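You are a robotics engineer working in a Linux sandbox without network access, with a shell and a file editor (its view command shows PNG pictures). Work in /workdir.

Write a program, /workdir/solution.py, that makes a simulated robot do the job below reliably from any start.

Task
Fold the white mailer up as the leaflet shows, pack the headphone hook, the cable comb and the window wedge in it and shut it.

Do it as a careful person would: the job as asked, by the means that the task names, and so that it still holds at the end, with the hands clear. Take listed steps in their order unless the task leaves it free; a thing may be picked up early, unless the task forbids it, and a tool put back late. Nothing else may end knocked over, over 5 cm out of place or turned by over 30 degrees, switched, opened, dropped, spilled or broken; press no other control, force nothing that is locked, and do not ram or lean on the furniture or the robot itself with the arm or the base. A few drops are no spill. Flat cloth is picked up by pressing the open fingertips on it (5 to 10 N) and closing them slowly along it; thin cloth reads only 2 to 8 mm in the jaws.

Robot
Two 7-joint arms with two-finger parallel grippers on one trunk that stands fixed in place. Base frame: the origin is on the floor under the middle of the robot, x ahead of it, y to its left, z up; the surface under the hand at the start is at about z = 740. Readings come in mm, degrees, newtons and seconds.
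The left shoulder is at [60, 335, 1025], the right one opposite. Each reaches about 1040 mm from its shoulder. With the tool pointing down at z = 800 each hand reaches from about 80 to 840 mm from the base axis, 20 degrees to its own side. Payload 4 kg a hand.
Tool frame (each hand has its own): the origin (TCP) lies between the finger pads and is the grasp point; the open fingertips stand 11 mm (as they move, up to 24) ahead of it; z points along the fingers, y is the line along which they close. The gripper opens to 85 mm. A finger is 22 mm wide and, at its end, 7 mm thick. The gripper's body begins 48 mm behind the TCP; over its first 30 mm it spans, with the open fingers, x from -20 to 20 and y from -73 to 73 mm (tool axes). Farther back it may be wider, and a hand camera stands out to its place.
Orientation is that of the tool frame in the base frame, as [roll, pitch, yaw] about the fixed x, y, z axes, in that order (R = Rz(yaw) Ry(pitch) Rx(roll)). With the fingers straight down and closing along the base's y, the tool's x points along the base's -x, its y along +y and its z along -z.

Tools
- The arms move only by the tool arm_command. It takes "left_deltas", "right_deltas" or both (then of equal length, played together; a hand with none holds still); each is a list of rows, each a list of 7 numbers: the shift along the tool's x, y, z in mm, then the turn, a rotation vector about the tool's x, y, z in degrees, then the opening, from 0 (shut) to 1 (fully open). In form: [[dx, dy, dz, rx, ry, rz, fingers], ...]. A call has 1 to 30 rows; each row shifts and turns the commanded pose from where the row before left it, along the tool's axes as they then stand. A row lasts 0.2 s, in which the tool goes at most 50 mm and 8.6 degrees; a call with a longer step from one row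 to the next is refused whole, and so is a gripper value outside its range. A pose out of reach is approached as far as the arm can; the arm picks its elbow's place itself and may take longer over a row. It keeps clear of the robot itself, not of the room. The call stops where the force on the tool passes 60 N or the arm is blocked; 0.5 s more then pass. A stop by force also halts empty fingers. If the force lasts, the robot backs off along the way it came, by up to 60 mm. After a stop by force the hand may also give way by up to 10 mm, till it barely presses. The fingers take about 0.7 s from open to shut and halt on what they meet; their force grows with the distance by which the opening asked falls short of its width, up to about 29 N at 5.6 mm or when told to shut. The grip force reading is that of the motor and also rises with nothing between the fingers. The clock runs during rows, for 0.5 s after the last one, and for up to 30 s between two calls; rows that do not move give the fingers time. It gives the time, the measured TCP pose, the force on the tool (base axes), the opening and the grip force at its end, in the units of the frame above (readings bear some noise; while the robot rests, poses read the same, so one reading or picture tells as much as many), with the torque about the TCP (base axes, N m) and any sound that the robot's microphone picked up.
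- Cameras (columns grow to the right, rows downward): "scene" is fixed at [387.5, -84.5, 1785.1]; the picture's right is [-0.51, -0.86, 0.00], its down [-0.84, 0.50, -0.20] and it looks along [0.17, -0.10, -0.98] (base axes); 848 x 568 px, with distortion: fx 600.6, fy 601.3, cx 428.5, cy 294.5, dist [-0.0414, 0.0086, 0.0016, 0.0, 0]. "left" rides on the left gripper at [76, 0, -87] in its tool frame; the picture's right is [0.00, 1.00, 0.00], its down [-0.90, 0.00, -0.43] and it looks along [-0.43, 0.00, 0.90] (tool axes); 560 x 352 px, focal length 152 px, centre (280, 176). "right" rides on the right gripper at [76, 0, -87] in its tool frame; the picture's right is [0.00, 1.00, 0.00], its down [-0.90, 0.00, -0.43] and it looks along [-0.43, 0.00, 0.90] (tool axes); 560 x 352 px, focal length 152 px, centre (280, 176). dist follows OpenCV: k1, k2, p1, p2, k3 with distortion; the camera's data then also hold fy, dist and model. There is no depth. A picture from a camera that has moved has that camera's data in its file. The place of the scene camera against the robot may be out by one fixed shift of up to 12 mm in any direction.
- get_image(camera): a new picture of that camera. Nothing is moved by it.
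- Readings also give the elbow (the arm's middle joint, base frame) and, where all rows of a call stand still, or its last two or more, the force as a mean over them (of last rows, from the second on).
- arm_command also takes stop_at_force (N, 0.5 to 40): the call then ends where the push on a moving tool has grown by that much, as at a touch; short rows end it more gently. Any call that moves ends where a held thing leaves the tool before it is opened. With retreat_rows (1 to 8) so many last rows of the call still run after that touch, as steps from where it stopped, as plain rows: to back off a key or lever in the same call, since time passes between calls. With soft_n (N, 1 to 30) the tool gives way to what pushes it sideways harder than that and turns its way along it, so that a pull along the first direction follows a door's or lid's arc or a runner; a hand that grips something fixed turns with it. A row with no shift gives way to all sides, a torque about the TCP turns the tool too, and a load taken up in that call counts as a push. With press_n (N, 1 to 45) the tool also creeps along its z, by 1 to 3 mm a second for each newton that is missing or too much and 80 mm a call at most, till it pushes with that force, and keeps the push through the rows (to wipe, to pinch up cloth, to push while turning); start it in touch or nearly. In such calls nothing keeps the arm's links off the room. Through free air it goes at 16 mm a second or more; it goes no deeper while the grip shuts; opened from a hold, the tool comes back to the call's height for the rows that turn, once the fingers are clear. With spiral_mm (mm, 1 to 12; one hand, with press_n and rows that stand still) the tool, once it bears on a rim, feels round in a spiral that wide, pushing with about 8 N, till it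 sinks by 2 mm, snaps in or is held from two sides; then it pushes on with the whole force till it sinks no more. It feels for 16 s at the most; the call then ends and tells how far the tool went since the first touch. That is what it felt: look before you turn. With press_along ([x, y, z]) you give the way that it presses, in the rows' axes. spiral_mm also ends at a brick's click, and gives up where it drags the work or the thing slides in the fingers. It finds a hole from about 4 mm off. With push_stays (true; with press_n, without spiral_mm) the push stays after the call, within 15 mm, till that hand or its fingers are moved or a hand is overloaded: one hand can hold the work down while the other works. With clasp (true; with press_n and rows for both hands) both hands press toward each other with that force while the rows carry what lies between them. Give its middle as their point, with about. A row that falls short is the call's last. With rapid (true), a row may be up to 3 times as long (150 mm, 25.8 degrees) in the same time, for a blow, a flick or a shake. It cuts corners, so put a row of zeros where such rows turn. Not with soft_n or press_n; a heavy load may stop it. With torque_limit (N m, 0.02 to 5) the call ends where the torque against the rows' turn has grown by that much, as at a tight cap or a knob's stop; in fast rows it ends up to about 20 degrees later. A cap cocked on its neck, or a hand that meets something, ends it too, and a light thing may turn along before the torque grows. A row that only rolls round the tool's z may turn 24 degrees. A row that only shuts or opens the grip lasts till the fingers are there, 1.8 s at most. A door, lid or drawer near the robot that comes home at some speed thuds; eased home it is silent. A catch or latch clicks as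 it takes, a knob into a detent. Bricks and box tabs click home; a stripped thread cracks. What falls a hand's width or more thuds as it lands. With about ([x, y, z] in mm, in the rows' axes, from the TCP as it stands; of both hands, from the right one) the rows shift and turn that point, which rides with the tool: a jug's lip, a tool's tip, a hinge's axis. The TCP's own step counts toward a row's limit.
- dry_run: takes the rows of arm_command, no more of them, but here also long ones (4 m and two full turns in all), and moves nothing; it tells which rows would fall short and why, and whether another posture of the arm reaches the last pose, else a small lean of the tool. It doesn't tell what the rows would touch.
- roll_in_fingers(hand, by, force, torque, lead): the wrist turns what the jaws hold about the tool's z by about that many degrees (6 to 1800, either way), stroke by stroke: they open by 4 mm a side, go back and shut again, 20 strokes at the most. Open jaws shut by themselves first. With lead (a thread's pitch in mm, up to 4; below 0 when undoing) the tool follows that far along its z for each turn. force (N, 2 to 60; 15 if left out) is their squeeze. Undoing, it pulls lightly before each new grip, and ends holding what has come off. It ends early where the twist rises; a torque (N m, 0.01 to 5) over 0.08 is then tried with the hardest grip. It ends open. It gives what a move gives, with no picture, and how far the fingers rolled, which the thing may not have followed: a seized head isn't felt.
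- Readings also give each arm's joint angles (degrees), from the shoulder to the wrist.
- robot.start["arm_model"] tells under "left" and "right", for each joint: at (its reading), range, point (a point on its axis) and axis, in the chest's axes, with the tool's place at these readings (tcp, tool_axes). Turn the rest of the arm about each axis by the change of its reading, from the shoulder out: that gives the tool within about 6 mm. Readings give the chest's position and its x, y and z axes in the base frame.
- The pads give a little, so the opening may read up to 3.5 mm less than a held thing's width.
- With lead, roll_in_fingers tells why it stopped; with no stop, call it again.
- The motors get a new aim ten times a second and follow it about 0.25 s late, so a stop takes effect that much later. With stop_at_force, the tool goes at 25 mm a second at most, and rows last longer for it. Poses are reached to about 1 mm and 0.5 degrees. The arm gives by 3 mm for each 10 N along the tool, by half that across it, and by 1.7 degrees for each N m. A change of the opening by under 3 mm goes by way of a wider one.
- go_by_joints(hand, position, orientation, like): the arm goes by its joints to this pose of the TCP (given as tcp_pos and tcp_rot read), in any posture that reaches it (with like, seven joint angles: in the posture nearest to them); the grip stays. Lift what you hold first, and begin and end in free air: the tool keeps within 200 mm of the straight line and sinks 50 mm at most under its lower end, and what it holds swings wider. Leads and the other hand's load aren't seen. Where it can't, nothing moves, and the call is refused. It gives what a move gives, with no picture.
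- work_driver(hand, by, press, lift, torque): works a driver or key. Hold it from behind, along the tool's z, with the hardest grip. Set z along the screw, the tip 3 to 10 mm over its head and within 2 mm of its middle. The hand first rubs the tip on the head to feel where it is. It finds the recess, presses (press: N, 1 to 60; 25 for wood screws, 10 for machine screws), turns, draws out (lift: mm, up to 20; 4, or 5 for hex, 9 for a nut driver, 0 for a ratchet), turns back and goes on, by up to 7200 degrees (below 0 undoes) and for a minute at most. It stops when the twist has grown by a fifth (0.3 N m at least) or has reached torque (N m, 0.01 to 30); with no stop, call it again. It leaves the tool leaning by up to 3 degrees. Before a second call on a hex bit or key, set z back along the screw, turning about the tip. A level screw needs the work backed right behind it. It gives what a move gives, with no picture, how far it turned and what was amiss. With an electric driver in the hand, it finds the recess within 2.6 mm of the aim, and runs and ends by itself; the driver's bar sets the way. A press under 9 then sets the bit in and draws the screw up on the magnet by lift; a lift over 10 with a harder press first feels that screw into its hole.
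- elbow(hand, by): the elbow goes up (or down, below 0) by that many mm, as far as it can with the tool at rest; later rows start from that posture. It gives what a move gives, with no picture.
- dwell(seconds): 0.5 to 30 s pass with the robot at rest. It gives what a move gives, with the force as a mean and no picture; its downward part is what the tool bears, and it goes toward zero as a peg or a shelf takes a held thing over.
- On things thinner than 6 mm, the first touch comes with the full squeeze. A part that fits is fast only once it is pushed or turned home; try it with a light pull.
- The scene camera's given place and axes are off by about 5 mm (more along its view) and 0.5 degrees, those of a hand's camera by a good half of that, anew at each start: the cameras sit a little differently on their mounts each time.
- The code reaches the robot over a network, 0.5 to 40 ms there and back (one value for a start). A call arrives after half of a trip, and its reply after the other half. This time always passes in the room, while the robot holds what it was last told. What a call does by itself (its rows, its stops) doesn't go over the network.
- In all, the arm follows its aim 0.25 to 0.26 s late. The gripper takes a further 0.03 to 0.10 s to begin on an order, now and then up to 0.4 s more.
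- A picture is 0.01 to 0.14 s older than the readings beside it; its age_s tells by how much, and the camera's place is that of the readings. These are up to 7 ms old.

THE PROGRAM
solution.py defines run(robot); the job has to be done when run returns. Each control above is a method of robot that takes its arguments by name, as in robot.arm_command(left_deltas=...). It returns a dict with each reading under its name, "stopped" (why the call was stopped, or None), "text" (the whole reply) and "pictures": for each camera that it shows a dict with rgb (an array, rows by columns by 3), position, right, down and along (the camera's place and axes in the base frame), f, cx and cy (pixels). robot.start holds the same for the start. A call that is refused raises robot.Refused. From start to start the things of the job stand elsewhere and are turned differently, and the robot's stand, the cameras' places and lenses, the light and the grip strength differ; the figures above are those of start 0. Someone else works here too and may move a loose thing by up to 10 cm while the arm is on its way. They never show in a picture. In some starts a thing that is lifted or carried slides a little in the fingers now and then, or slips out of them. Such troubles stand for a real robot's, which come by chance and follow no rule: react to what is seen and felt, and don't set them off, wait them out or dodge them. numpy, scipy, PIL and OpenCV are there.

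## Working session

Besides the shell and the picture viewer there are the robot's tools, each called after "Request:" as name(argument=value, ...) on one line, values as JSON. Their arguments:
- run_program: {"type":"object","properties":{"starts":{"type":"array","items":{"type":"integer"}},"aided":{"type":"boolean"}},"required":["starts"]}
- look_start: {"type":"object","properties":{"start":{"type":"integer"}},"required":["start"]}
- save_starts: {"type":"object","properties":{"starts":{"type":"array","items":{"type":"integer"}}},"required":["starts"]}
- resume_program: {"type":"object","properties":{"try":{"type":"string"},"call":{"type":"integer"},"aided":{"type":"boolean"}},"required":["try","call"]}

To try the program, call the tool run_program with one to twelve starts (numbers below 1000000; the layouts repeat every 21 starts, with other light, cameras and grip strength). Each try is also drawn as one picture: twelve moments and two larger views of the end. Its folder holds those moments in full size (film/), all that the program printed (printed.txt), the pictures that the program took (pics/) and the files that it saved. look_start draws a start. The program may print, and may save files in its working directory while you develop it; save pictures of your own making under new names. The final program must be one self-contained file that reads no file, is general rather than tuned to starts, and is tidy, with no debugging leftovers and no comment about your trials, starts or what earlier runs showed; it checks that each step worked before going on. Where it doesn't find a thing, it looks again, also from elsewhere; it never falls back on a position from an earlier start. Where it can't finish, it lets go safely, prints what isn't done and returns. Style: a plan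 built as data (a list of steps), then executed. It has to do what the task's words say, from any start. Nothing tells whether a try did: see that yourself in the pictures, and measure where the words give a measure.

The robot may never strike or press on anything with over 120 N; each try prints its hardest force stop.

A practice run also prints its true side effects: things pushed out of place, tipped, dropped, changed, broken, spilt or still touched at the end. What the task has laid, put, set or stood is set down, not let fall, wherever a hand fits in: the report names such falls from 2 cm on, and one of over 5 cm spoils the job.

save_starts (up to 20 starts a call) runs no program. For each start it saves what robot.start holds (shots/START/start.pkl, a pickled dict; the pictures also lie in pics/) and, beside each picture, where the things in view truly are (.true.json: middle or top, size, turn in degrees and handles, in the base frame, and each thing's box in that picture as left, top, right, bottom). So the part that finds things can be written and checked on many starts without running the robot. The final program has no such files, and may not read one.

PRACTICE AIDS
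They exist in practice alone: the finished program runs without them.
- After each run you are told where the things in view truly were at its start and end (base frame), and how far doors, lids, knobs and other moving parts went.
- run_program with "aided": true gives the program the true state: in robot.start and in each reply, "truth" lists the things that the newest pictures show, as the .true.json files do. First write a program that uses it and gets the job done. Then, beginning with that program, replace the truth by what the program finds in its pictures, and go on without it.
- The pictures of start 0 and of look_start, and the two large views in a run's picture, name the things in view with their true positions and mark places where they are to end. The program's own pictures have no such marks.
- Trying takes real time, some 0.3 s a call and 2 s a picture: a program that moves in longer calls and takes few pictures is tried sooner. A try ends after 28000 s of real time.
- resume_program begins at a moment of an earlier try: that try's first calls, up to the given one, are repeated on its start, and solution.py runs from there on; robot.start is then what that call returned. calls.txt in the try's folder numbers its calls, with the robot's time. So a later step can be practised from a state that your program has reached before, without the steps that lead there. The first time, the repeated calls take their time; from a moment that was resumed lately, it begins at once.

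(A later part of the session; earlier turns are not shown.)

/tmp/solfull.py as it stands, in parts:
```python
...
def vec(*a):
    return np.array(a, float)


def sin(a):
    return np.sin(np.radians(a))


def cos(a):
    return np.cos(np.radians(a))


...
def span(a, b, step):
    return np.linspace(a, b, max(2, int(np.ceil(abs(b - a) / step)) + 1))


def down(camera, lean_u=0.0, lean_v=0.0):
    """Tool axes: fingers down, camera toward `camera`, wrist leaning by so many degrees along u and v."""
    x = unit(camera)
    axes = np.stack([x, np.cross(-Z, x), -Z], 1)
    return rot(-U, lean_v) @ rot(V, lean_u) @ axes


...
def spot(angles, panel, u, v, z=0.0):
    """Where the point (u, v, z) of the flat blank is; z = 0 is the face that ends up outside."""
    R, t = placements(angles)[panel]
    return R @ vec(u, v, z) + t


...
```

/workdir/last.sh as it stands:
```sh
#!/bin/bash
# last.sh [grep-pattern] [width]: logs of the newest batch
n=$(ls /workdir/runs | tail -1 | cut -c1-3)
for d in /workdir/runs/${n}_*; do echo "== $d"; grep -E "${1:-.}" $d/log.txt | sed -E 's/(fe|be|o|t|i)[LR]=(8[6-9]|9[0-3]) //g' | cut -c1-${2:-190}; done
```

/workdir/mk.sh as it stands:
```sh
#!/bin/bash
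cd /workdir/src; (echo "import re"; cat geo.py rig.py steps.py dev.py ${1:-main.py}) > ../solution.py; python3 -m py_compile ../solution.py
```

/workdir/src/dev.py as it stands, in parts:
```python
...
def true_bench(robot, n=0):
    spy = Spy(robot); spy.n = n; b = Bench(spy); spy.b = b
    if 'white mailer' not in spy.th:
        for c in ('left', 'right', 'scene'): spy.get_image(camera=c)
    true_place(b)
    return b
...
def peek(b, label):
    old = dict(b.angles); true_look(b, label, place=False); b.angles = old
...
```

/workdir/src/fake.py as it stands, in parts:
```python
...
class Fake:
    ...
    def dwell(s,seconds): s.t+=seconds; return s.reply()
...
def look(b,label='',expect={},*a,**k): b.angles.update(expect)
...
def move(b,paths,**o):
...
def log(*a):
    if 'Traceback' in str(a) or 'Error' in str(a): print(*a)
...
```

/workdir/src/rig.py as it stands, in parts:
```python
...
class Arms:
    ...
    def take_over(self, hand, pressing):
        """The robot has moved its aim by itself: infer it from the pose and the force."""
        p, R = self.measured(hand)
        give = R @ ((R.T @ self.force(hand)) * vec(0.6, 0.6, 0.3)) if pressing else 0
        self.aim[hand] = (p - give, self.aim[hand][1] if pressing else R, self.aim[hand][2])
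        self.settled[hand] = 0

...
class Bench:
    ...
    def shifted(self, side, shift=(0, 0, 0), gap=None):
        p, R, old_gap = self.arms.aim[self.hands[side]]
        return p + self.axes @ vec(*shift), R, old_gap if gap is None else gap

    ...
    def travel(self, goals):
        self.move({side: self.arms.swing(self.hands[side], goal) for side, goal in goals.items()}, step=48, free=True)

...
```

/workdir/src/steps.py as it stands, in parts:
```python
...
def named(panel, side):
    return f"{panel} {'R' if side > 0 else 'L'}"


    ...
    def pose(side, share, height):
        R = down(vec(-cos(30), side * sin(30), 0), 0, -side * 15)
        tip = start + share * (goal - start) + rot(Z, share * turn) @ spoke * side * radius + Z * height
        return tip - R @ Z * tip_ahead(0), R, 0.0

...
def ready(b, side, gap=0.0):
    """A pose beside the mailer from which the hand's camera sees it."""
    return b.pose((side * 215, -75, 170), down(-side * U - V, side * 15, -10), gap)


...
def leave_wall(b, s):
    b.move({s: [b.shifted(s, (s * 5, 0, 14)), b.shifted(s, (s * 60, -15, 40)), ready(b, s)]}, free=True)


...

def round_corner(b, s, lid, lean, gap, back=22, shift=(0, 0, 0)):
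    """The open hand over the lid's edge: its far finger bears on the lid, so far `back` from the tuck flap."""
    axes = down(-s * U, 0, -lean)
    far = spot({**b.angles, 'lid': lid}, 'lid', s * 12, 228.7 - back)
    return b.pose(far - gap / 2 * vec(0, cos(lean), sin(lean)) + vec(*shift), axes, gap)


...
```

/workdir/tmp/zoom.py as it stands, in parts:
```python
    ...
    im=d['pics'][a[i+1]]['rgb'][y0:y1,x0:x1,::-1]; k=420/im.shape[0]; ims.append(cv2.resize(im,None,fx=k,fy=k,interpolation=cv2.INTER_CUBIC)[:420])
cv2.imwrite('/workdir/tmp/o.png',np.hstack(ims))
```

```bash
cd /workdir; ./last.sh . 170
```

```text
== /workdir/runs/044_start14
358 fold_wing t=436 |+ [199.4 102.8 140.9] e[ 1.4 1. -0.9] F[ 0.7 0.5 -1. ] g0
359 fold_wing t=437 |+ [124.3 101.9 120.5] e[ 1.1 -0. -1. ] F[-0. -0.4 0.3] g0
360 fold_wing t=441 |+ [ 43.7 46.1 123.1] e[ 0.2 1. -0.6] F[-0.2 -1.3 0.4] g0
361 fold_wing t=445 |+ [ 44.3 46.6 122.4] e[ 0.8 1.4 -1.3] F[ 0.2 -1.4 0.4] g0 |- [-92. -2.2 64.7] e[1.5 0. 7.4] F[-4.8 -1.9 23.4] g0
363 LOOK wing over B=88 L=-9 T=60 wL=5 wR=172 | [575.0, -23.0, 741.0] -93.0 0  ?F,feR,beR (43s)
364 fold_wing t=449 |+ [215.5 -74.4 168.8] e[ 0.4 0.5 -1.2] F[-0.2 0. 0.2] g0
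366 LOOK wing done F=89 B=88 L=-2 T=60 wL=5 wR=100 | [575.0, -23.0, 741.0] -93.0 0  ?feR,beR,oR (59s)
367 leave_wall t=451 |- [-211.6 -76.8 166.8] e[ 3.6 -1.7 -3.1] F[0.1 0.1 0. ] g0
368 press_wall t=454 |+ [134.5 -14.2 108.8] e[-0.6 0.8 -1.1] F[ 0.6 -0.4 -0.5] g0 |- [-215.8 -76.1 168.2] e[-0.6 -1. -1.7] F[ 0.1 -0.1 -0.5] g0
369 press_wall t=455 |+ [90. -4.7 71.8] e[ 0.4 0.4 -0.1] F[ 0.5 0.5 -0.2] g0
370 press_wall t=457 |+ [91.8 -3.1 64.7] e[ 2.4 1.8 -7.4] F[ 6.9 -3.8 22.7] g0
372 LOOK wall pressed F=89 B=88 L=-2 T=60 wL=5 wR=100 | [575.0, -21.0, 741.0] -94.0 0  ?feL,beL,oL,feR,beR (75s)
373 fold_wing t=459 |- [-198. 95.8 141.9] e[-0.1 -1.7 -0.1] F[0.7 0. 0.4] g0
374 fold_wing t=460 |- [-122.9 96.9 122.5] e[ 0.1 -0.6 0.6] F[-0.3 0.3 -0.4] g0
375 fold_wing t=463 |- [-43.8 45.6 123.9] e[-0.3 0.4 0.1] F[-0.7 -1.9 -0.6] g0
376 fold_wing t=467 |+ [91.9 -0.6 64.6] e[-1.6 -0.8 8. ] F[ 2.4 -2.3 23.1] g0 |- [-44. 46. 123.9] e[-0.5 0.7 0.1] F[ 0.4 -1. 0.9] g0
378 LOOK wing over L=-10 T=60 wL=172 wR=100 | [571.0, -18.0, 741.0] -91.0 0  ?F,B,feL,beR (135s)
379 fold_wing t=470 |- [-215.5 -74.4 170.4] e[-0.5 0.5 0.4] F[ 0.4 -0.5 -0.4] g0
381 LOOK wing done F=89 B=89 L=-2 T=60 wL=99 wR=100 | [571.0, -18.0, 741.0] -91.0 0  ?feL,beL,oL,feR,beR (147s)
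382 shut_lid t=472 |- [-70.5 24.7 224.9] e[ 1.5 1.3 -1.4] F[-0.1 -0.5 -0.3] g81
383 shut_lid t=474 |- [-11. 32.6 146.6] e[1.1 1.2 0.3] F[-0. 0.7 -0.4] g81
384 shut_lid t=477 |- [-13.1 -36.2 95.6] e[-1.1 0.7 0.4] F[-1.3 1.9 0.8] g81
386 LOOK lid half down F=89 L=46 T=61 wL=99 wR=100 | [571.0, -18.0, 741.0] -91.0 0  ?B,feL,beL,feR,beR (171s)
387 shut_lid t=480 |- [-12. -21.7 110.5] e[-0.1 0. 0.2] F[1.2 2.3 0.5] g51
389 LOOK tuck in F=89 L=45 T=61 wL=99 wR=100 | [571.0, -18.0, 741.0] -91.0 0  ?B,feL,beL,feR,beR (182s)
390 shut_lid t=481 |- [-12.1 -42.9 91.9] e[-0. -2.3 2.9] F[-0.1 -3.6 6.4] g58
392 LOOK entered F=89 L=61 T=30 wL=99 wR=100 | [571.0, -18.0, 741.0] -91.0 0  ?B,feL,beL,feR,beR (189s)
393 shut_lid t=483 |- [-12.1 -59.4 91.3] e[-0.2 -1.6 2. ] F[-1. -1.3 3.9] g73
395 LOOK freed F=89 L=65 T=23 wL=99 wR=100 | [571.0, -18.0, 741.0] -91.0 0  ?B,feL,beL,feR,beR (197s)
396 shut_lid t=486 |- [-11.8 -67.8 61. ] e[ 0.1 -3. -0.3] F[-1. -4.1 1.5] g71
398 LOOK down F=89 L=89 T=-20 wL=99 wR=100 | [572.0, -18.0, 741.0] -91.0 0  ?B,feL,beL,oL,beR (206s)
399 shut_lid t=489 |- [-214.3 -74.6 168. ] e[ 0.7 0.3 -2. ] F[-0.3 -0.4 0.2] g0
401 LOOK shut F=89 B=91 L=46 T=5 wL=99 wR=100 | [572.0, -18.0, 741.0] -91.0 0  ?feL,beL,oL,feR,beR (217s)
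402 leave_wall t=492 |+ [212.6 -79.1 165.1] e[-2.4 -4.1 -4.9] F[0.5 1. 0.4] g0
405 LOOK end F=89 L=46 T=5 wL=99 wR=100 | [572.0, -18.0, 741.0] -91.0 0  ?B,feL,beL,feR,beR (225s)
```

```bash
cd /workdir/src; python3 - <<'E'
s=open('steps.py').read()
i=s.index("def round_corner(")
s=s[:i]+'''def on_lid(b, s, lid, back, gap=80, lean=0, tuck=None, shift=(0, 0, 0)):
    """The open hand over the lid's edge: its far fingertip bears on the lid, so far `back` from the tuck flap.
    With an angle for that flap, the near fingertip bears on it."""
    angles = {'back': 91, 'lid': lid, 'tuck': tuck or 0}
    far = spot(angles, 'lid', s * 12, 228.7 - back)
    if tuck:
        across = far - spot(angles, 'tuck', s * 12, 268)
        gap, lean = np.linalg.norm(across), np.degrees(np.arctan2(across[2], across[1]))
    return b.pose(far - gap / 2 * vec(0, cos(lean), sin(lean)) + vec(*shift), down(-s * U, 0, -lean), gap)


def shut_lid(b, s):
    lid = b.angles['lid'] + b.angles['back'] - 91
    b.travel({s: on_lid(b, s, lid, 22, 84, 8, shift=(s * 60, 8, 80))})
    b.move({s: [on_lid(b, s, lid, 22, 84, 8, shift=(0, 8, 70)), on_lid(b, s, lid, 22, 84, 8, shift=(0, 10, 0))]}, step=25, free=True)
    b.move({s: [on_lid(b, s, a, np.interp(a, [20, 51], [22, 15]), 84, np.interp(a, [20, 51], [8, -3])) for a in span(lid, 51, 5)]})
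    b.move({s: [on_lid(b, s, 51, 15, gap, -3) for gap in (70, 54)]})
    b.peek('lid half down')
    b.move({s: [on_lid(b, s, 51, np.interp(a, [55, 118], [15, 36]), tuck=a) for a in span(55, 118, 5)]})
    b.peek('tuck in')
    b.move({s: [on_lid(b, s, a, 36, tuck=118) for a in span(51, 66, 3)]})
    b.peek('entered')
    b.move({s: [on_lid(b, s, a, 36, gap, lean) for a, gap, lean in ((66, 46, 28), (67, 54, 18), (68, 62, 10))]})
    b.peek('freed')
    b.move({s: [on_lid(b, s, a, np.interp(a, [68, 84], [36, 16]), 62, np.interp(a, [68, 80], [10, 3])) for a in span(70, 91, 3)]})
    b.robot.dwell(seconds=5)
    b.peek('down')
    b.move({s: [b.shifted(s, Z * 4), b.shifted(s, Z * 10), b.shifted(s, Z * 20), b.shifted(s, (s * 30, -10, 90)), ready(b, s)]}, free=True)
    b.angles.update(lid=90, tuck=90)
    b.look('shut')
'''
open('steps.py','w').write(s)
E
cat > m2.py <<'E'


def run(robot):
    b = true_bench(robot, 381)
    try:
        b.angles.update(front=89, back=89, lid=-2, tuck=60, **{named(p, s): 90 for p in ('outer', 'top', 'inner', 'front ear', 'back ear', 'wing') for s in (1, -1)})
        b.arms.take_over('right', True)
        shut_lid(b, -1)
        leave_wall(b, 1)
        b.robot.dwell(seconds=10)
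        b.look('end', {}, ('left', 'right', 'scene'))
    except Exception:
        log(traceback.format_exc()[-400:])
E
cd ..; ./mk.sh; cd src; OMP_NUM_THREADS=1 python3 -u fake.py 9 14; cd ..; ./mk.sh m2.py
```

```text
9 t=278  [fold_ears: joint=5(r4@526)] [roll_side: joint=3(r7@605)]
14 t=268  [fold_ears: joint=1(l7@527)]
```

Request:
resume_program(try="044_start14", call=381, aided=true)

```text
start 14: the program ran to its end; ended at 510 s after 28 calls; force stops 0; side effects: none; picture: runs/045_start14/film.png
truly, at the start (base frame, mm): white mailer middle [574.0, -22.0, 741.0], turned -93.0 degrees; headphone hook middle [887.0, -226.0, 748.0], turned 110.0 degrees; white mailer inside top [578.0, -23.0, 743.0], turned -93.0 degrees; cable comb middle [852.0, 176.0, 748.0], turned -141.0 degrees; window wedge middle [709.0, -256.0, 748.0], turned -105.0 degrees; white mailer right inner wall middle [564.0, -216.0, 741.0], turned to 0.0 degrees (shut 90.0, open 0.0); white mailer right wall top middle [566.0, -182.0, 741.0], turned to 0.0 degrees (shut 90.0, open 0.0); white mailer left inner wall middle [585.0, 171.0, 741.0], turned to 0.0 degrees (shut 90.0, open 0.0); white mailer left wall top middle [583.0, 137.0, 741.0], turned to 0.0 degrees (shut 90.0, open 0.0); white mailer left front ear middle [494.0, 97.0, 741.0], turned to -0.0 degrees (shut 90.0, open 0.0); white mailer left outer wall middle [581.0, 102.0, 741.0], turned to -0.0 degrees (shut 90.0, open 0.0); white mailer right outer wall middle [567.0, -147.0, 741.0], turned to -0.0 degrees (shut 90.0, open 0.0); white mailer right front ear middle [481.0, -132.0, 741.0], turned to -0.0 degrees (shut 90.0, open 0.0); white mailer right back ear middle [655.0, -142.0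, 741.0], turned to 0.0 degrees (shut 90.0, open 0.0); white mailer left back ear middle [667.0, 88.0, 741.0], turned to 0.0 degrees (shut 90.0, open 0.0); white mailer front wall middle [487.0, -18.0, 741.0], turned to -0.0 degrees (shut 90.0, open 0.0)
truly, at the end (base frame, mm): white mailer right wall top middle [556.0, -102.0, 805.0], turned to 87.2 degrees (shut 90.0, open 0.0); white mailer left wall top middle [556.0, 79.0, 805.0], turned to 89.5 degrees (shut 90.0, open 0.0); white mailer right front ear middle [522.0, -102.0, 773.0], turned to 89.6 degrees (shut 90.0, open 0.0); white mailer left front ear middle [522.0, 79.0, 773.0], turned to 89.5 degrees (shut 90.0, open 0.0); white mailer right outer wall middle [556.0, -105.0, 773.0], turned to 89.6 degrees (shut 90.0, open 0.0); white mailer left outer wall middle [556.0, 82.0, 773.0], turned to 89.6 degrees (shut 90.0, open 0.0); white mailer right inner wall middle [556.0, -98.0, 774.0], turned to 92.1 degrees (shut 90.0, open 0.0); white mailer right lid wing middle [557.0, -90.0, 779.0], turned to 99.8 degrees (shut 90.0, open 0.0); white mailer left inner wall middle [556.0, 75.0, 774.0], turned to 89.9 degrees (shut 90.0, open 0.0); white mailer left lid wing middle [557.0, 67.0, 779.0], turned to 98.8 degrees (shut 90.0, open 0.0); white mailer lid middle [556.0, -12.0, 802.0], turned to 91.2 degrees (shut 90.0, open 0.0); white mailer front wall middle [497.0, -11.0, 773.0], turned to 85.9 degrees (shut 90.0, open 0.0); white mailer tuck flap middle [502.0, -11.0, 772.0], turned to 88.3 degrees (shut 90.0, open 0.0); white mailer back wall middle [612.0, -12.0, 773.0], turned to 91.2 degrees (shut 90.0, open 0.0)
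truly, parts that move: white mailer right inner wall turns from 90 (shut) to 0 (open) degrees: 0 at the start, 0 to 92.1 on the way, 92.1 at the end; white mailer right wall top turns from 90 (shut) to 0 (open) degrees: 0 at the start, 0 to 88.9 on the way, 87.2 at the end; white mailer left inner wall turns from 90 (shut) to 0 (open) degrees: 0 at the start, 0 to 89.9 on the way, 89.9 at the end; white mailer left wall top turns from 90 (shut) to 0 (open) degrees: 0 at the start, 0 to 89.9 on the way, 89.5 at the end; white mailer left front ear turns from 90 (shut) to 0 (open) degrees: -0 at the start, -0 to 89.5 on the way, 89.5 at the end; white mailer left outer wall turns from 90 (shut) to 0 (open) degrees: -0 at the start, -0 to 90.4 on the way, 89.6 at the end; white mailer right outer wall turns from 90 (shut) to 0 (open) degrees: -0 at the start, -0 to 90.4 on the way, 89.6 at the end; white mailer right front ear turns from 90 (shut) to 0 (open) degrees: -0 at the start, -0 to 90.9 on the way, 89.6 at the end
```

```bash
cd /workdir; ./last.sh . 170
```

```text
== /workdir/runs/045_start14
382 shut_lid t=472 |- [-71.4 28.1 223.8] e[ 0.6 0.4 -2.1] F[-0. 0.1 -0.4] g84
383 shut_lid t=474 |- [-11.3 28.3 143.9] e[ 0.7 -1.5 -2. ] F[ 0.4 -0.1 0.7] g84
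384 shut_lid t=477 |- [-11.7 -61.4 127.9] e[ 0.4 -1.4 1.7] F[0.3 1.3 1. ] g85
385 shut_lid t=478 |- [-11.3 -47. 126.6] e[ 0.6 -2. 1.4] F[0.9 0.5 1.6] g55
387 LOOK lid half down F=89 B=91 L=50 T=61 wL=99 wR=100 | [571.0, -18.0, 741.0] -90.0 0  ?feL,beL,oL,feR,beR (25s)
388 shut_lid t=482 |- [-12.6 -23.8 104.4] e[-0.7 -3.4 2.3] F[ 0.7 -2.4 2.7] g42 stopped in row 14 (left hand): the held thing left the tool; the commanded pose is now the
389 shut_lid t=483 |- [-12.3 -19.7 102.1] e[-0.3 0.7 -0.2] F[-2.6 0.2 2.1] g43
391 LOOK tuck in F=89 L=51 T=112 wL=99 wR=100 | [575.0, -14.0, 741.0] -91.0 0  ?B,feL,beL,oL,beR (43s)
392 shut_lid t=485 |- [-11.6 -26.2 81.1] e[ 0.3 1.4 -0.3] F[-0. 0.7 1.5] g43
394 LOOK entered F=89 L=66 T=109 wL=99 wR=100 | [577.0, -13.0, 741.0] -91.0 0  ?B,feL,beL,feR,beR (50s)
395 shut_lid t=487 |- [-11.2 -42.3 88.1] e[0.8 0.8 1.2] F[-0. 0.5 3. ] g62
397 LOOK freed F=86 L=66 T=101 wL=99 wR=100 | [574.0, -13.0, 741.0] -91.0 0  ?B,beL,oL,iL,beR (60s)
398 shut_lid t=489 |- [-11.4 -68.4 60.6] e[ 0.6 0.5 -0.6] F[-1.7 -0.3 4. ] g62
399 shut_lid t=494 |+ [95.5 -3.7 37.9] e[ -1. -2.1 -17.6] F[ 0.2 -0.1 0.4] g0 |- [-11.4 -68.4 60.6] e[ 0.6 0.5 -0.6] F[-1.4 -0. 3.4] g62
401 LOOK down F=86 L=91 T=88 wL=99 wR=100 | [556.0, -12.0, 741.0] -90.0 0  ?B,beL,oL,iL,beR (78s)
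402 shut_lid t=497 |- [-215.2 -73.7 168.9] e[-0.2 1.3 -1.1] F[-0.2 -0. -0.5] g0
404 LOOK shut F=86 L=91 T=88 wL=99 wR=100 | [556.0, -12.0, 741.0] -90.0 0  ?B,feL,beL,oL,beR (83s)
405 leave_wall t=500 |+ [212.6 -75.4 153.6] e[ -2.8 -0.4 -16.3] F[ 1.1 0.9 -0.2] g0
406 run t=510 |+ [212.6 -75.5 153.6] e[-0. -0.1 0. ] F[ 0.2 -1.1 0.2] g0 |- [-210.2 -55. 168.9] e[ 0.3 -0.1 0. ] F[-0.3 0.4 0.3] g0
409 LOOK end F=86 B=91 L=91 T=88 wL=99 wR=100 | [556.0, -12.0, 741.0] -90.0 0  ?beL,beR (99s)
```

View /workdir/runs/045_start14/film.png

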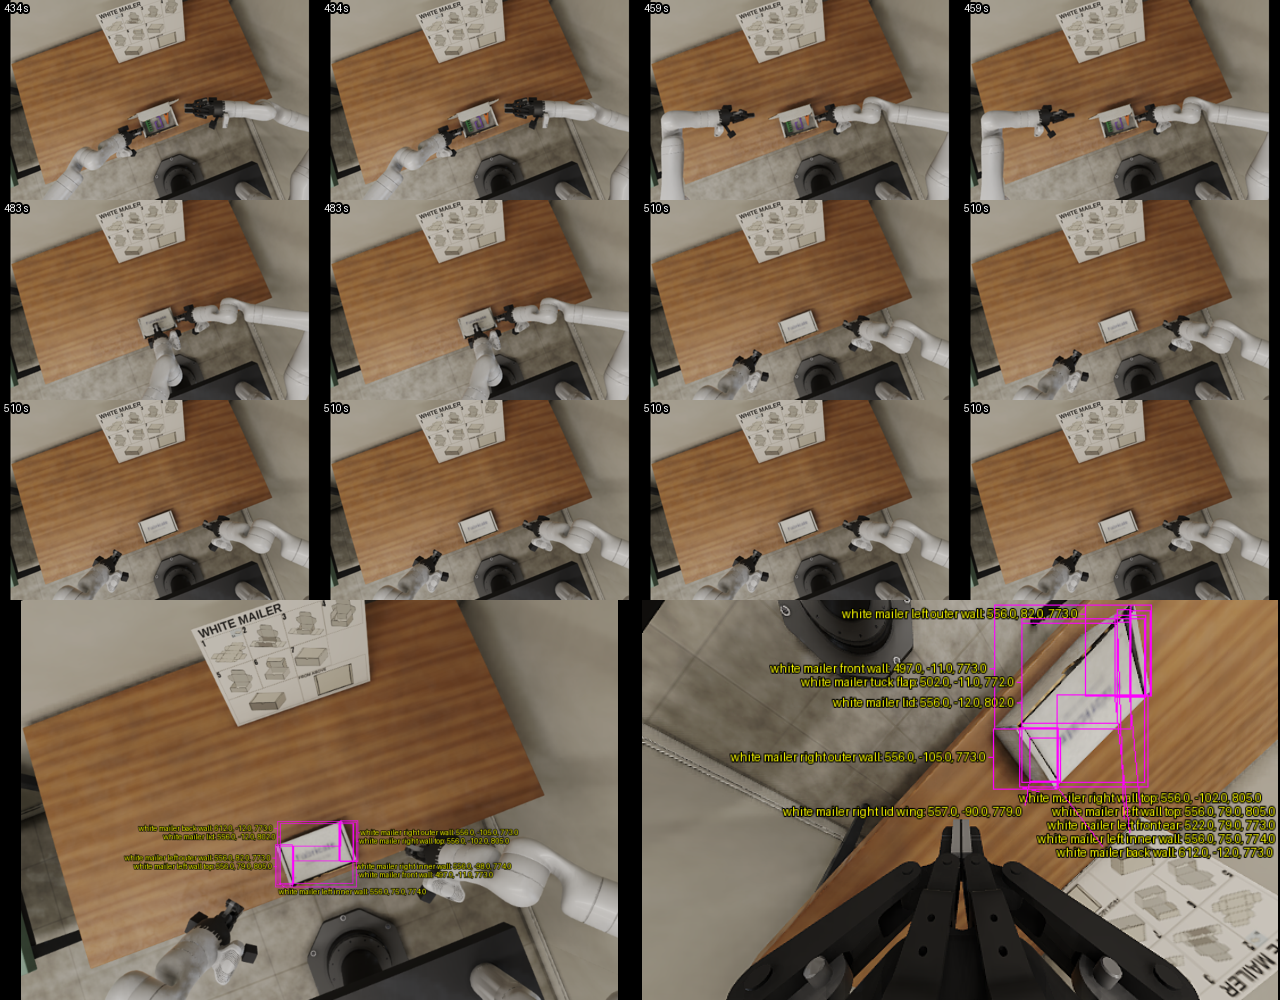

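```bash
cd /workdir; cp -r src tmp/src_045
```

```text
(no output)
```

```bash
cd /workdir; cat > tmp/sheet.py <<'E'
import sys,pickle,cv2,numpy as np
# sheet.py run:n ... -> tmp/o.png (2 columns of pairs)
rows=[]
for a in sys.argv[1:]:
    r,n=a.split(':'); d=pickle.load(open(f'/workdir/runs/{r}/look{int(n):03d}.pkl','rb'))
    im=np.hstack([cv2.resize(d['pics'][c]['rgb'],(476,299),interpolation=cv2.INTER_AREA) for c in list(d['pics'])[:2]])[...,::-1].copy()
    cv2.putText(im,f"{a} {d['label']}",(5,20),0,.6,(0,255,255),2); rows.append(im)
if len(rows)%2: rows.append(rows[0]*0)
cv2.imwrite('/workdir/tmp/o.png',np.vstack([np.hstack(rows[i:i+2]) for i in range(0,len(rows),2)]))
E
grep -h LOOK runs/027_start14/log.txt runs/028_start14/log.txt | cut -c1-60; ls runs/025_start12/*.pkl | wc -l; ls runs/*/look*.pkl | wc -l
```

```text
10 LOOK lifting F=20 | [581.0, -22.0, 741.0] -93.0 0  ? (36s
13 LOOK lifting F=53 | [581.0, -22.0, 741.0] -93.0 0  ? (44s
17 LOOK front lifted F=22 | [578.0, -22.0, 741.0] -93.0 0  ?
23 LOOK front over F=138 feL=-6 feR=-6 | [581.0, -21.0, 741.
27 LOOK front done F=81 | [580.0, -22.0, 742.0] -93.0 0  ? (
33 LOOK slid F=90 | [567.0, -16.0, 742.0] -90.0 0  ? (102s)
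37 LOOK tilted F=88 oR=3 tR=8 iR=7 | [566.0, -25.0, 790.0] -
42 LOOK on finger F=80 wL=2 | [571.0, -23.0, 759.0] -92.0 15
47 LOOK held F=73 B=16 L=4 wL=34 | [574.0, -24.0, 741.0] -93
50 LOOK back up F=72 B=90 L=4 wL=23 | [574.0, -26.0, 741.0] 
54 LOOK back lifted F=72 B=42 wL=17 | [572.0, -28.0, 742.0] 
60 LOOK back over L=5 wL=11 | [563.0, -28.0, 742.0] -92.0 0 
64 LOOK back done wL=11 | [563.0, -28.0, 742.0] -92.0 0  ?F,
70 LOOK slid F=89 B=73 wL=11 | [565.0, -14.0, 742.0] -90.0 1
76 LOOK back ear over F=90 B=67 beR=154 | [565.0, -14.0, 741
83 LOOK front ear over F=90 B=67 feR=160 beR=86 | [565.0, -1
88 LOOK ears done F=90 B=67 feR=90 beR=86 | [565.0, -14.0, 7
95 LOOK slid F=89 B=67 feR=90 beR=86 | [565.0, -14.0, 742.0]
101 LOOK back ear over F=90 B=66 beL=157 wL=11 feR=90 beR=86
108 LOOK front ear over F=89 B=66 feL=160 beL=88 feR=90 beR=
113 LOOK ears done F=89 B=66 feL=91 beL=88 wL=11 feR=90 beR=
118 LOOK raised F=90 B=66 feL=91 feR=90 beR=86 oR=8 | [566.0
124 LOOK side up F=90 feL=91 beL=91 oL=90 tL=14 iL=13 wL=11 
128 LOOK side done F=90 B=66 feL=91 beL=88 oL=48 feR=90 beR=
135 LOOK slid F=90 B=67 feL=91 beL=88 oL=48 wL=11 feR=90 beR
141 LOOK raised F=88 B=68 feL=91 beL=88 oL=47 feR=90 | [566.
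147 LOOK side up F=90 feL=91 beL=88 oL=47 feR=90 beR=92 oR=9
151 LOOK side done F=90 B=68 feL=91 beL=88 oL=47 feR=90 beR=
156 LOOK flat on top F=90 B=68 feL=91 beL=88 oL=47 feR=90 be
159 LOOK half down F=90 B=67 feL=91 beL=88 oL=47 feR=90 beR=
162 LOOK down F=90 B=67 feL=91 beL=88 oL=47 feR=90 beR=89 oR
165 LOOK squeezed F=90 B=67 feL=91 beL=88 oL=47 feR=90 beR=8
169 LOOK rolled F=90 B=67 feL=91 beL=88 oL=47 feR=90 beR=86 
176 LOOK slid F=90 B=67 feL=91 beL=88 oL=46 feR=90 beR=86 oR
182 LOOK flat on top F=90 B=67 feL=91 beL=100 oL=90 tL=61 iL
185 LOOK half down F=90 B=66 feL=91 beL=89 oL=89 tL=34 iL=10
188 LOOK down F=90 B=66 feL=91 beL=89 oL=89 tL=30 iL=108 feR
191 LOOK squeezed F=90 B=66 feL=91 beL=89 oL=89 tL=29 iL=108
195 LOOK rolled F=90 B=67 feL=91 beL=86 oL=51 iL=61 feR=90 b
200 LOOK end feL=91 oL=51 tL=30 iL=61 wL=11 feR=90 beR=86 oR
6 LOOK back over L=22 beL=-26 wL=2 beR=-26 | [562.0, -29.0, 
10 LOOK back done beL=-11 wL=4 | [562.0, -29.0, 742.0] -92.0
11 LOOK back? beL=-11 wL=4 | [562.0, -29.0, 742.0] -92.0 0  
17 LOOK slid F=90 B=84 L=12 beL=-11 wL=4 | [563.0, -14.0, 74
23 LOOK back ear over F=90 B=78 L=10 beR=148 wR=67 | [565.0,
30 LOOK front ear over F=90 B=78 feR=159 beR=83 wR=52 | [563
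35 LOOK ears done F=90 B=78 L=10 beL=-11 feR=89 wR=52 | [564
42 LOOK slid F=90 B=78 L=10 feR=89 beR=83 wR=52 | [564.0, -1
48 LOOK back ear over F=90 B=73 L=9 beL=152 wL=73 feR=89 beR
55 LOOK front ear over F=90 B=74 feL=160 beL=85 wL=48 feR=89
60 LOOK ears done F=90 B=74 feL=90 wL=48 feR=89 beR=83 wR=52
65 LOOK raised F=90 B=74 feL=90 feR=89 beR=83 oR=8 tR=2 wR=5
71 LOOK side up F=90 feL=90 beL=91 oL=90 tL=14 iL=13 wL=118 
75 LOOK side done F=90 B=68 L=9 feL=90 feR=89 beR=83 wR=52 |
82 LOOK slid F=90 B=69 L=9 feL=90 beL=85 oL=48 wL=66 feR=89 
88 LOOK raised F=88 B=70 feL=90 beL=85 oL=47 wL=66 feR=89 | 
94 LOOK side up F=90 feL=90 beL=85 oL=47 feR=90 beR=91 oR=90
98 LOOK side done F=90 B=67 L=8 feL=90 beL=85 oL=47 wL=66 fe
103 LOOK flat on top F=90 B=65 feL=90 oL=47 feR=90 beR=99 oR
106 LOOK half down F=90 B=64 feL=90 oL=47 feR=89 beR=90 oR=8
109 LOOK down F=90 B=64 feL=90 oL=47 feR=90 beR=89 oR=89 tR=
112 LOOK squeezed F=90 B=64 feL=90 oL=47 feR=90 beR=89 oR=89
116 LOOK rolled F=90 B=67 L=9 feL=90 beL=85 oL=47 wL=66 feR=
119 LOOK end F=90 B=67 L=9 feL=90 beL=85 oL=47 wL=66 feR=89 
40
327
```

```bash
cd /workdir; ls; wc -l src/*.py; cat mk.sh; cat src/geo.py
```

```text
__pycache__
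geo0.py
last.sh
lib1.py
main.py
mk.sh
old
pics
runs
shots
solution.py
src
start0
steps1.py
tmp
   50 src/coll.py
   73 src/dev.py
   83 src/fake.py
  109 src/geo.py
   33 src/kin.py
   13 src/m2.py
   46 src/main.py
  181 src/rig.py
  550 src/steps.py
   25 src/t1.py
   21 src/t2.py
 1184 total
#!/bin/bash
cd /workdir/src; (echo "import re"; cat geo.py rig.py steps.py dev.py ${1:-main.py}) > ../solution.py; python3 -m py_compile ../solution.py
import numpy as np
import cv2
from scipy.spatial.transform import Rotation as Rot

# ---------------------------------------------------------------- geometry
# The mailer's own frame: u to its right, v toward the lid, z up from the table.
U, V, Z = np.eye(3)
CARD = 3.0


def vec(*a):
    return np.array(a, float)


def sin(a):
    return np.sin(np.radians(a))


def cos(a):
    return np.cos(np.radians(a))


def unit(v):
    return np.asarray(v, float) / np.linalg.norm(v)


def rot(axis, degrees):
    return Rot.from_rotvec(unit(axis) * np.radians(degrees)).as_matrix()


def span(a, b, step):
    return np.linspace(a, b, max(2, int(np.ceil(abs(b - a) / step)) + 1))


def down(camera, lean_u=0.0, lean_v=0.0):
    """Tool axes: fingers down, camera toward `camera`, wrist leaning by so many degrees along u and v."""
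    x = unit(camera)
    axes = np.stack([x, np.cross(-Z, x), -Z], 1)
    return rot(-U, lean_v) @ rot(V, lean_u) @ axes


def both_halves(half):
    return half + [(-u, v) for u, v in half[::-1]]


def panel_table():
    """name: (parent, flat direction away from the crease, distance of the crease, flat outline)."""
    table = {
        'floor': (None, V, 0, both_halves([(93.2, -56.4), (93.2, 56.4)])),
        'front': ('floor', -V, 56.4, both_halves([(0, -109.4), (7, -112.4), (10, -119.4), (90, -119.4), (90, -56.4)])),
        'back': ('floor', V, 56.4, both_halves([(90, 56.4), (90, 119.4)])),
        'lid': ('back', V, 119.4, both_halves([(82, 119.4), (82, 228.7)])),
        'tuck': ('lid', V, 228.7, both_halves([(77.5, 228.7), (77.5, 263), (74.5, 274.5), (66, 283), (54.5, 286)])),
    }
    ear = [(90, 59), (138, 59), (142, 63), (142, 102), (118, 116.4), (90, 118.4)]
    wing = [(82, 122.5), (93, 125), (103, 130.5), (113, 138.5), (123, 150.5), (136, 169.5), (136, 203.5), (82, 222.5)]
    for side, s in (('R', 1), ('L', -1)):
        for name, parent, crease, outline in (
                ('front ear', 'front', 90, [(u, -v) for u, v in ear]),
                ('back ear', 'back', 90, ear),
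                ('outer', 'floor', 93.2, [(93.2, -58), (156.2, -58), (156.2, 58), (93.2, 58)]),
                ('top', 'outer ' + side, 156.2, [(156.2, -54), (163.1, -54), (163.1, 54), (156.2, 54)]),
                ('inner', 'top ' + side, 163.1, [(163.1, -54), (224.5, -51), (224.5, 51), (163.1, 54)]),
                ('wing', 'lid', 82, wing)):
            table[f'{name} {side}'] = (parent, s * U, crease, [(s * u, v) for u, v in outline])
    return {k: (p, out, d, np.array(o, float)) for k, (p, out, d, o) in table.items()}


PANELS = panel_table()


def placements(angles):
    """For each panel the rotation and shift that carry its flat points to where the angles put them."""
    placed = {'floor': (np.eye(3), np.zeros(3))}
    for name, (parent, out, crease, _) in PANELS.items():
        if parent:
            turn, pivot = rot(np.cross(out, Z), angles.get(name, 0.0)), out * crease + Z * CARD / 2
            R, t = placed[parent]
            placed[name] = (R @ turn, R @ (pivot - turn @ pivot) + t)
    return placed


def spot(angles, panel, u, v, z=0.0):
    """Where the point (u, v, z) of the flat blank is; z = 0 is the face that ends up outside."""
    R, t = placements(angles)[panel]
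    return R @ vec(u, v, z) + t


def tip_ahead(gap):
    """How far the fingertips stand ahead of the TCP at this opening (mm)."""
    return np.sqrt(57.5 ** 2 - (gap / 2 - 5.7) ** 2) - 33.0


def finger_points(gap):
    """Points on the fingers' outline, in tool axes, from the middle between the fingertips."""
    depth = np.arange(0, 57, 2.0)
    thick = np.interp(depth, [0, 2, 4, 19, 20, 47, 56], [3.5, 6, 6.5, 6.5, 14, 31, 36])
    wide = np.where(depth < 40, 11, 19.5)
    return np.array([(a * w, b * (gap / 2 + c * t), -d) for d, t, w in zip(depth, thick, wide)
                     for a in (-1, -0.5, 0, 0.5, 1) for b in (-1, 1) for c in (0, 0.5, 1)])


def against(angles, panel, u, v, axes):
    """Where the shut fingertips are when they bear on the panel's outer face near its flat point (u, v)."""
    R, t = placements(angles)[panel]
    points = finger_points(0) @ axes.T @ R + vec(u, v, 0)
    outline = PANELS[panel][3].astype(np.float32)
    over = [p[2] for p in points if cv2.pointPolygonTest(outline, (p[0], p[1]), False) >= 0]
    return R @ vec(u, v, -max(over)) + t
```

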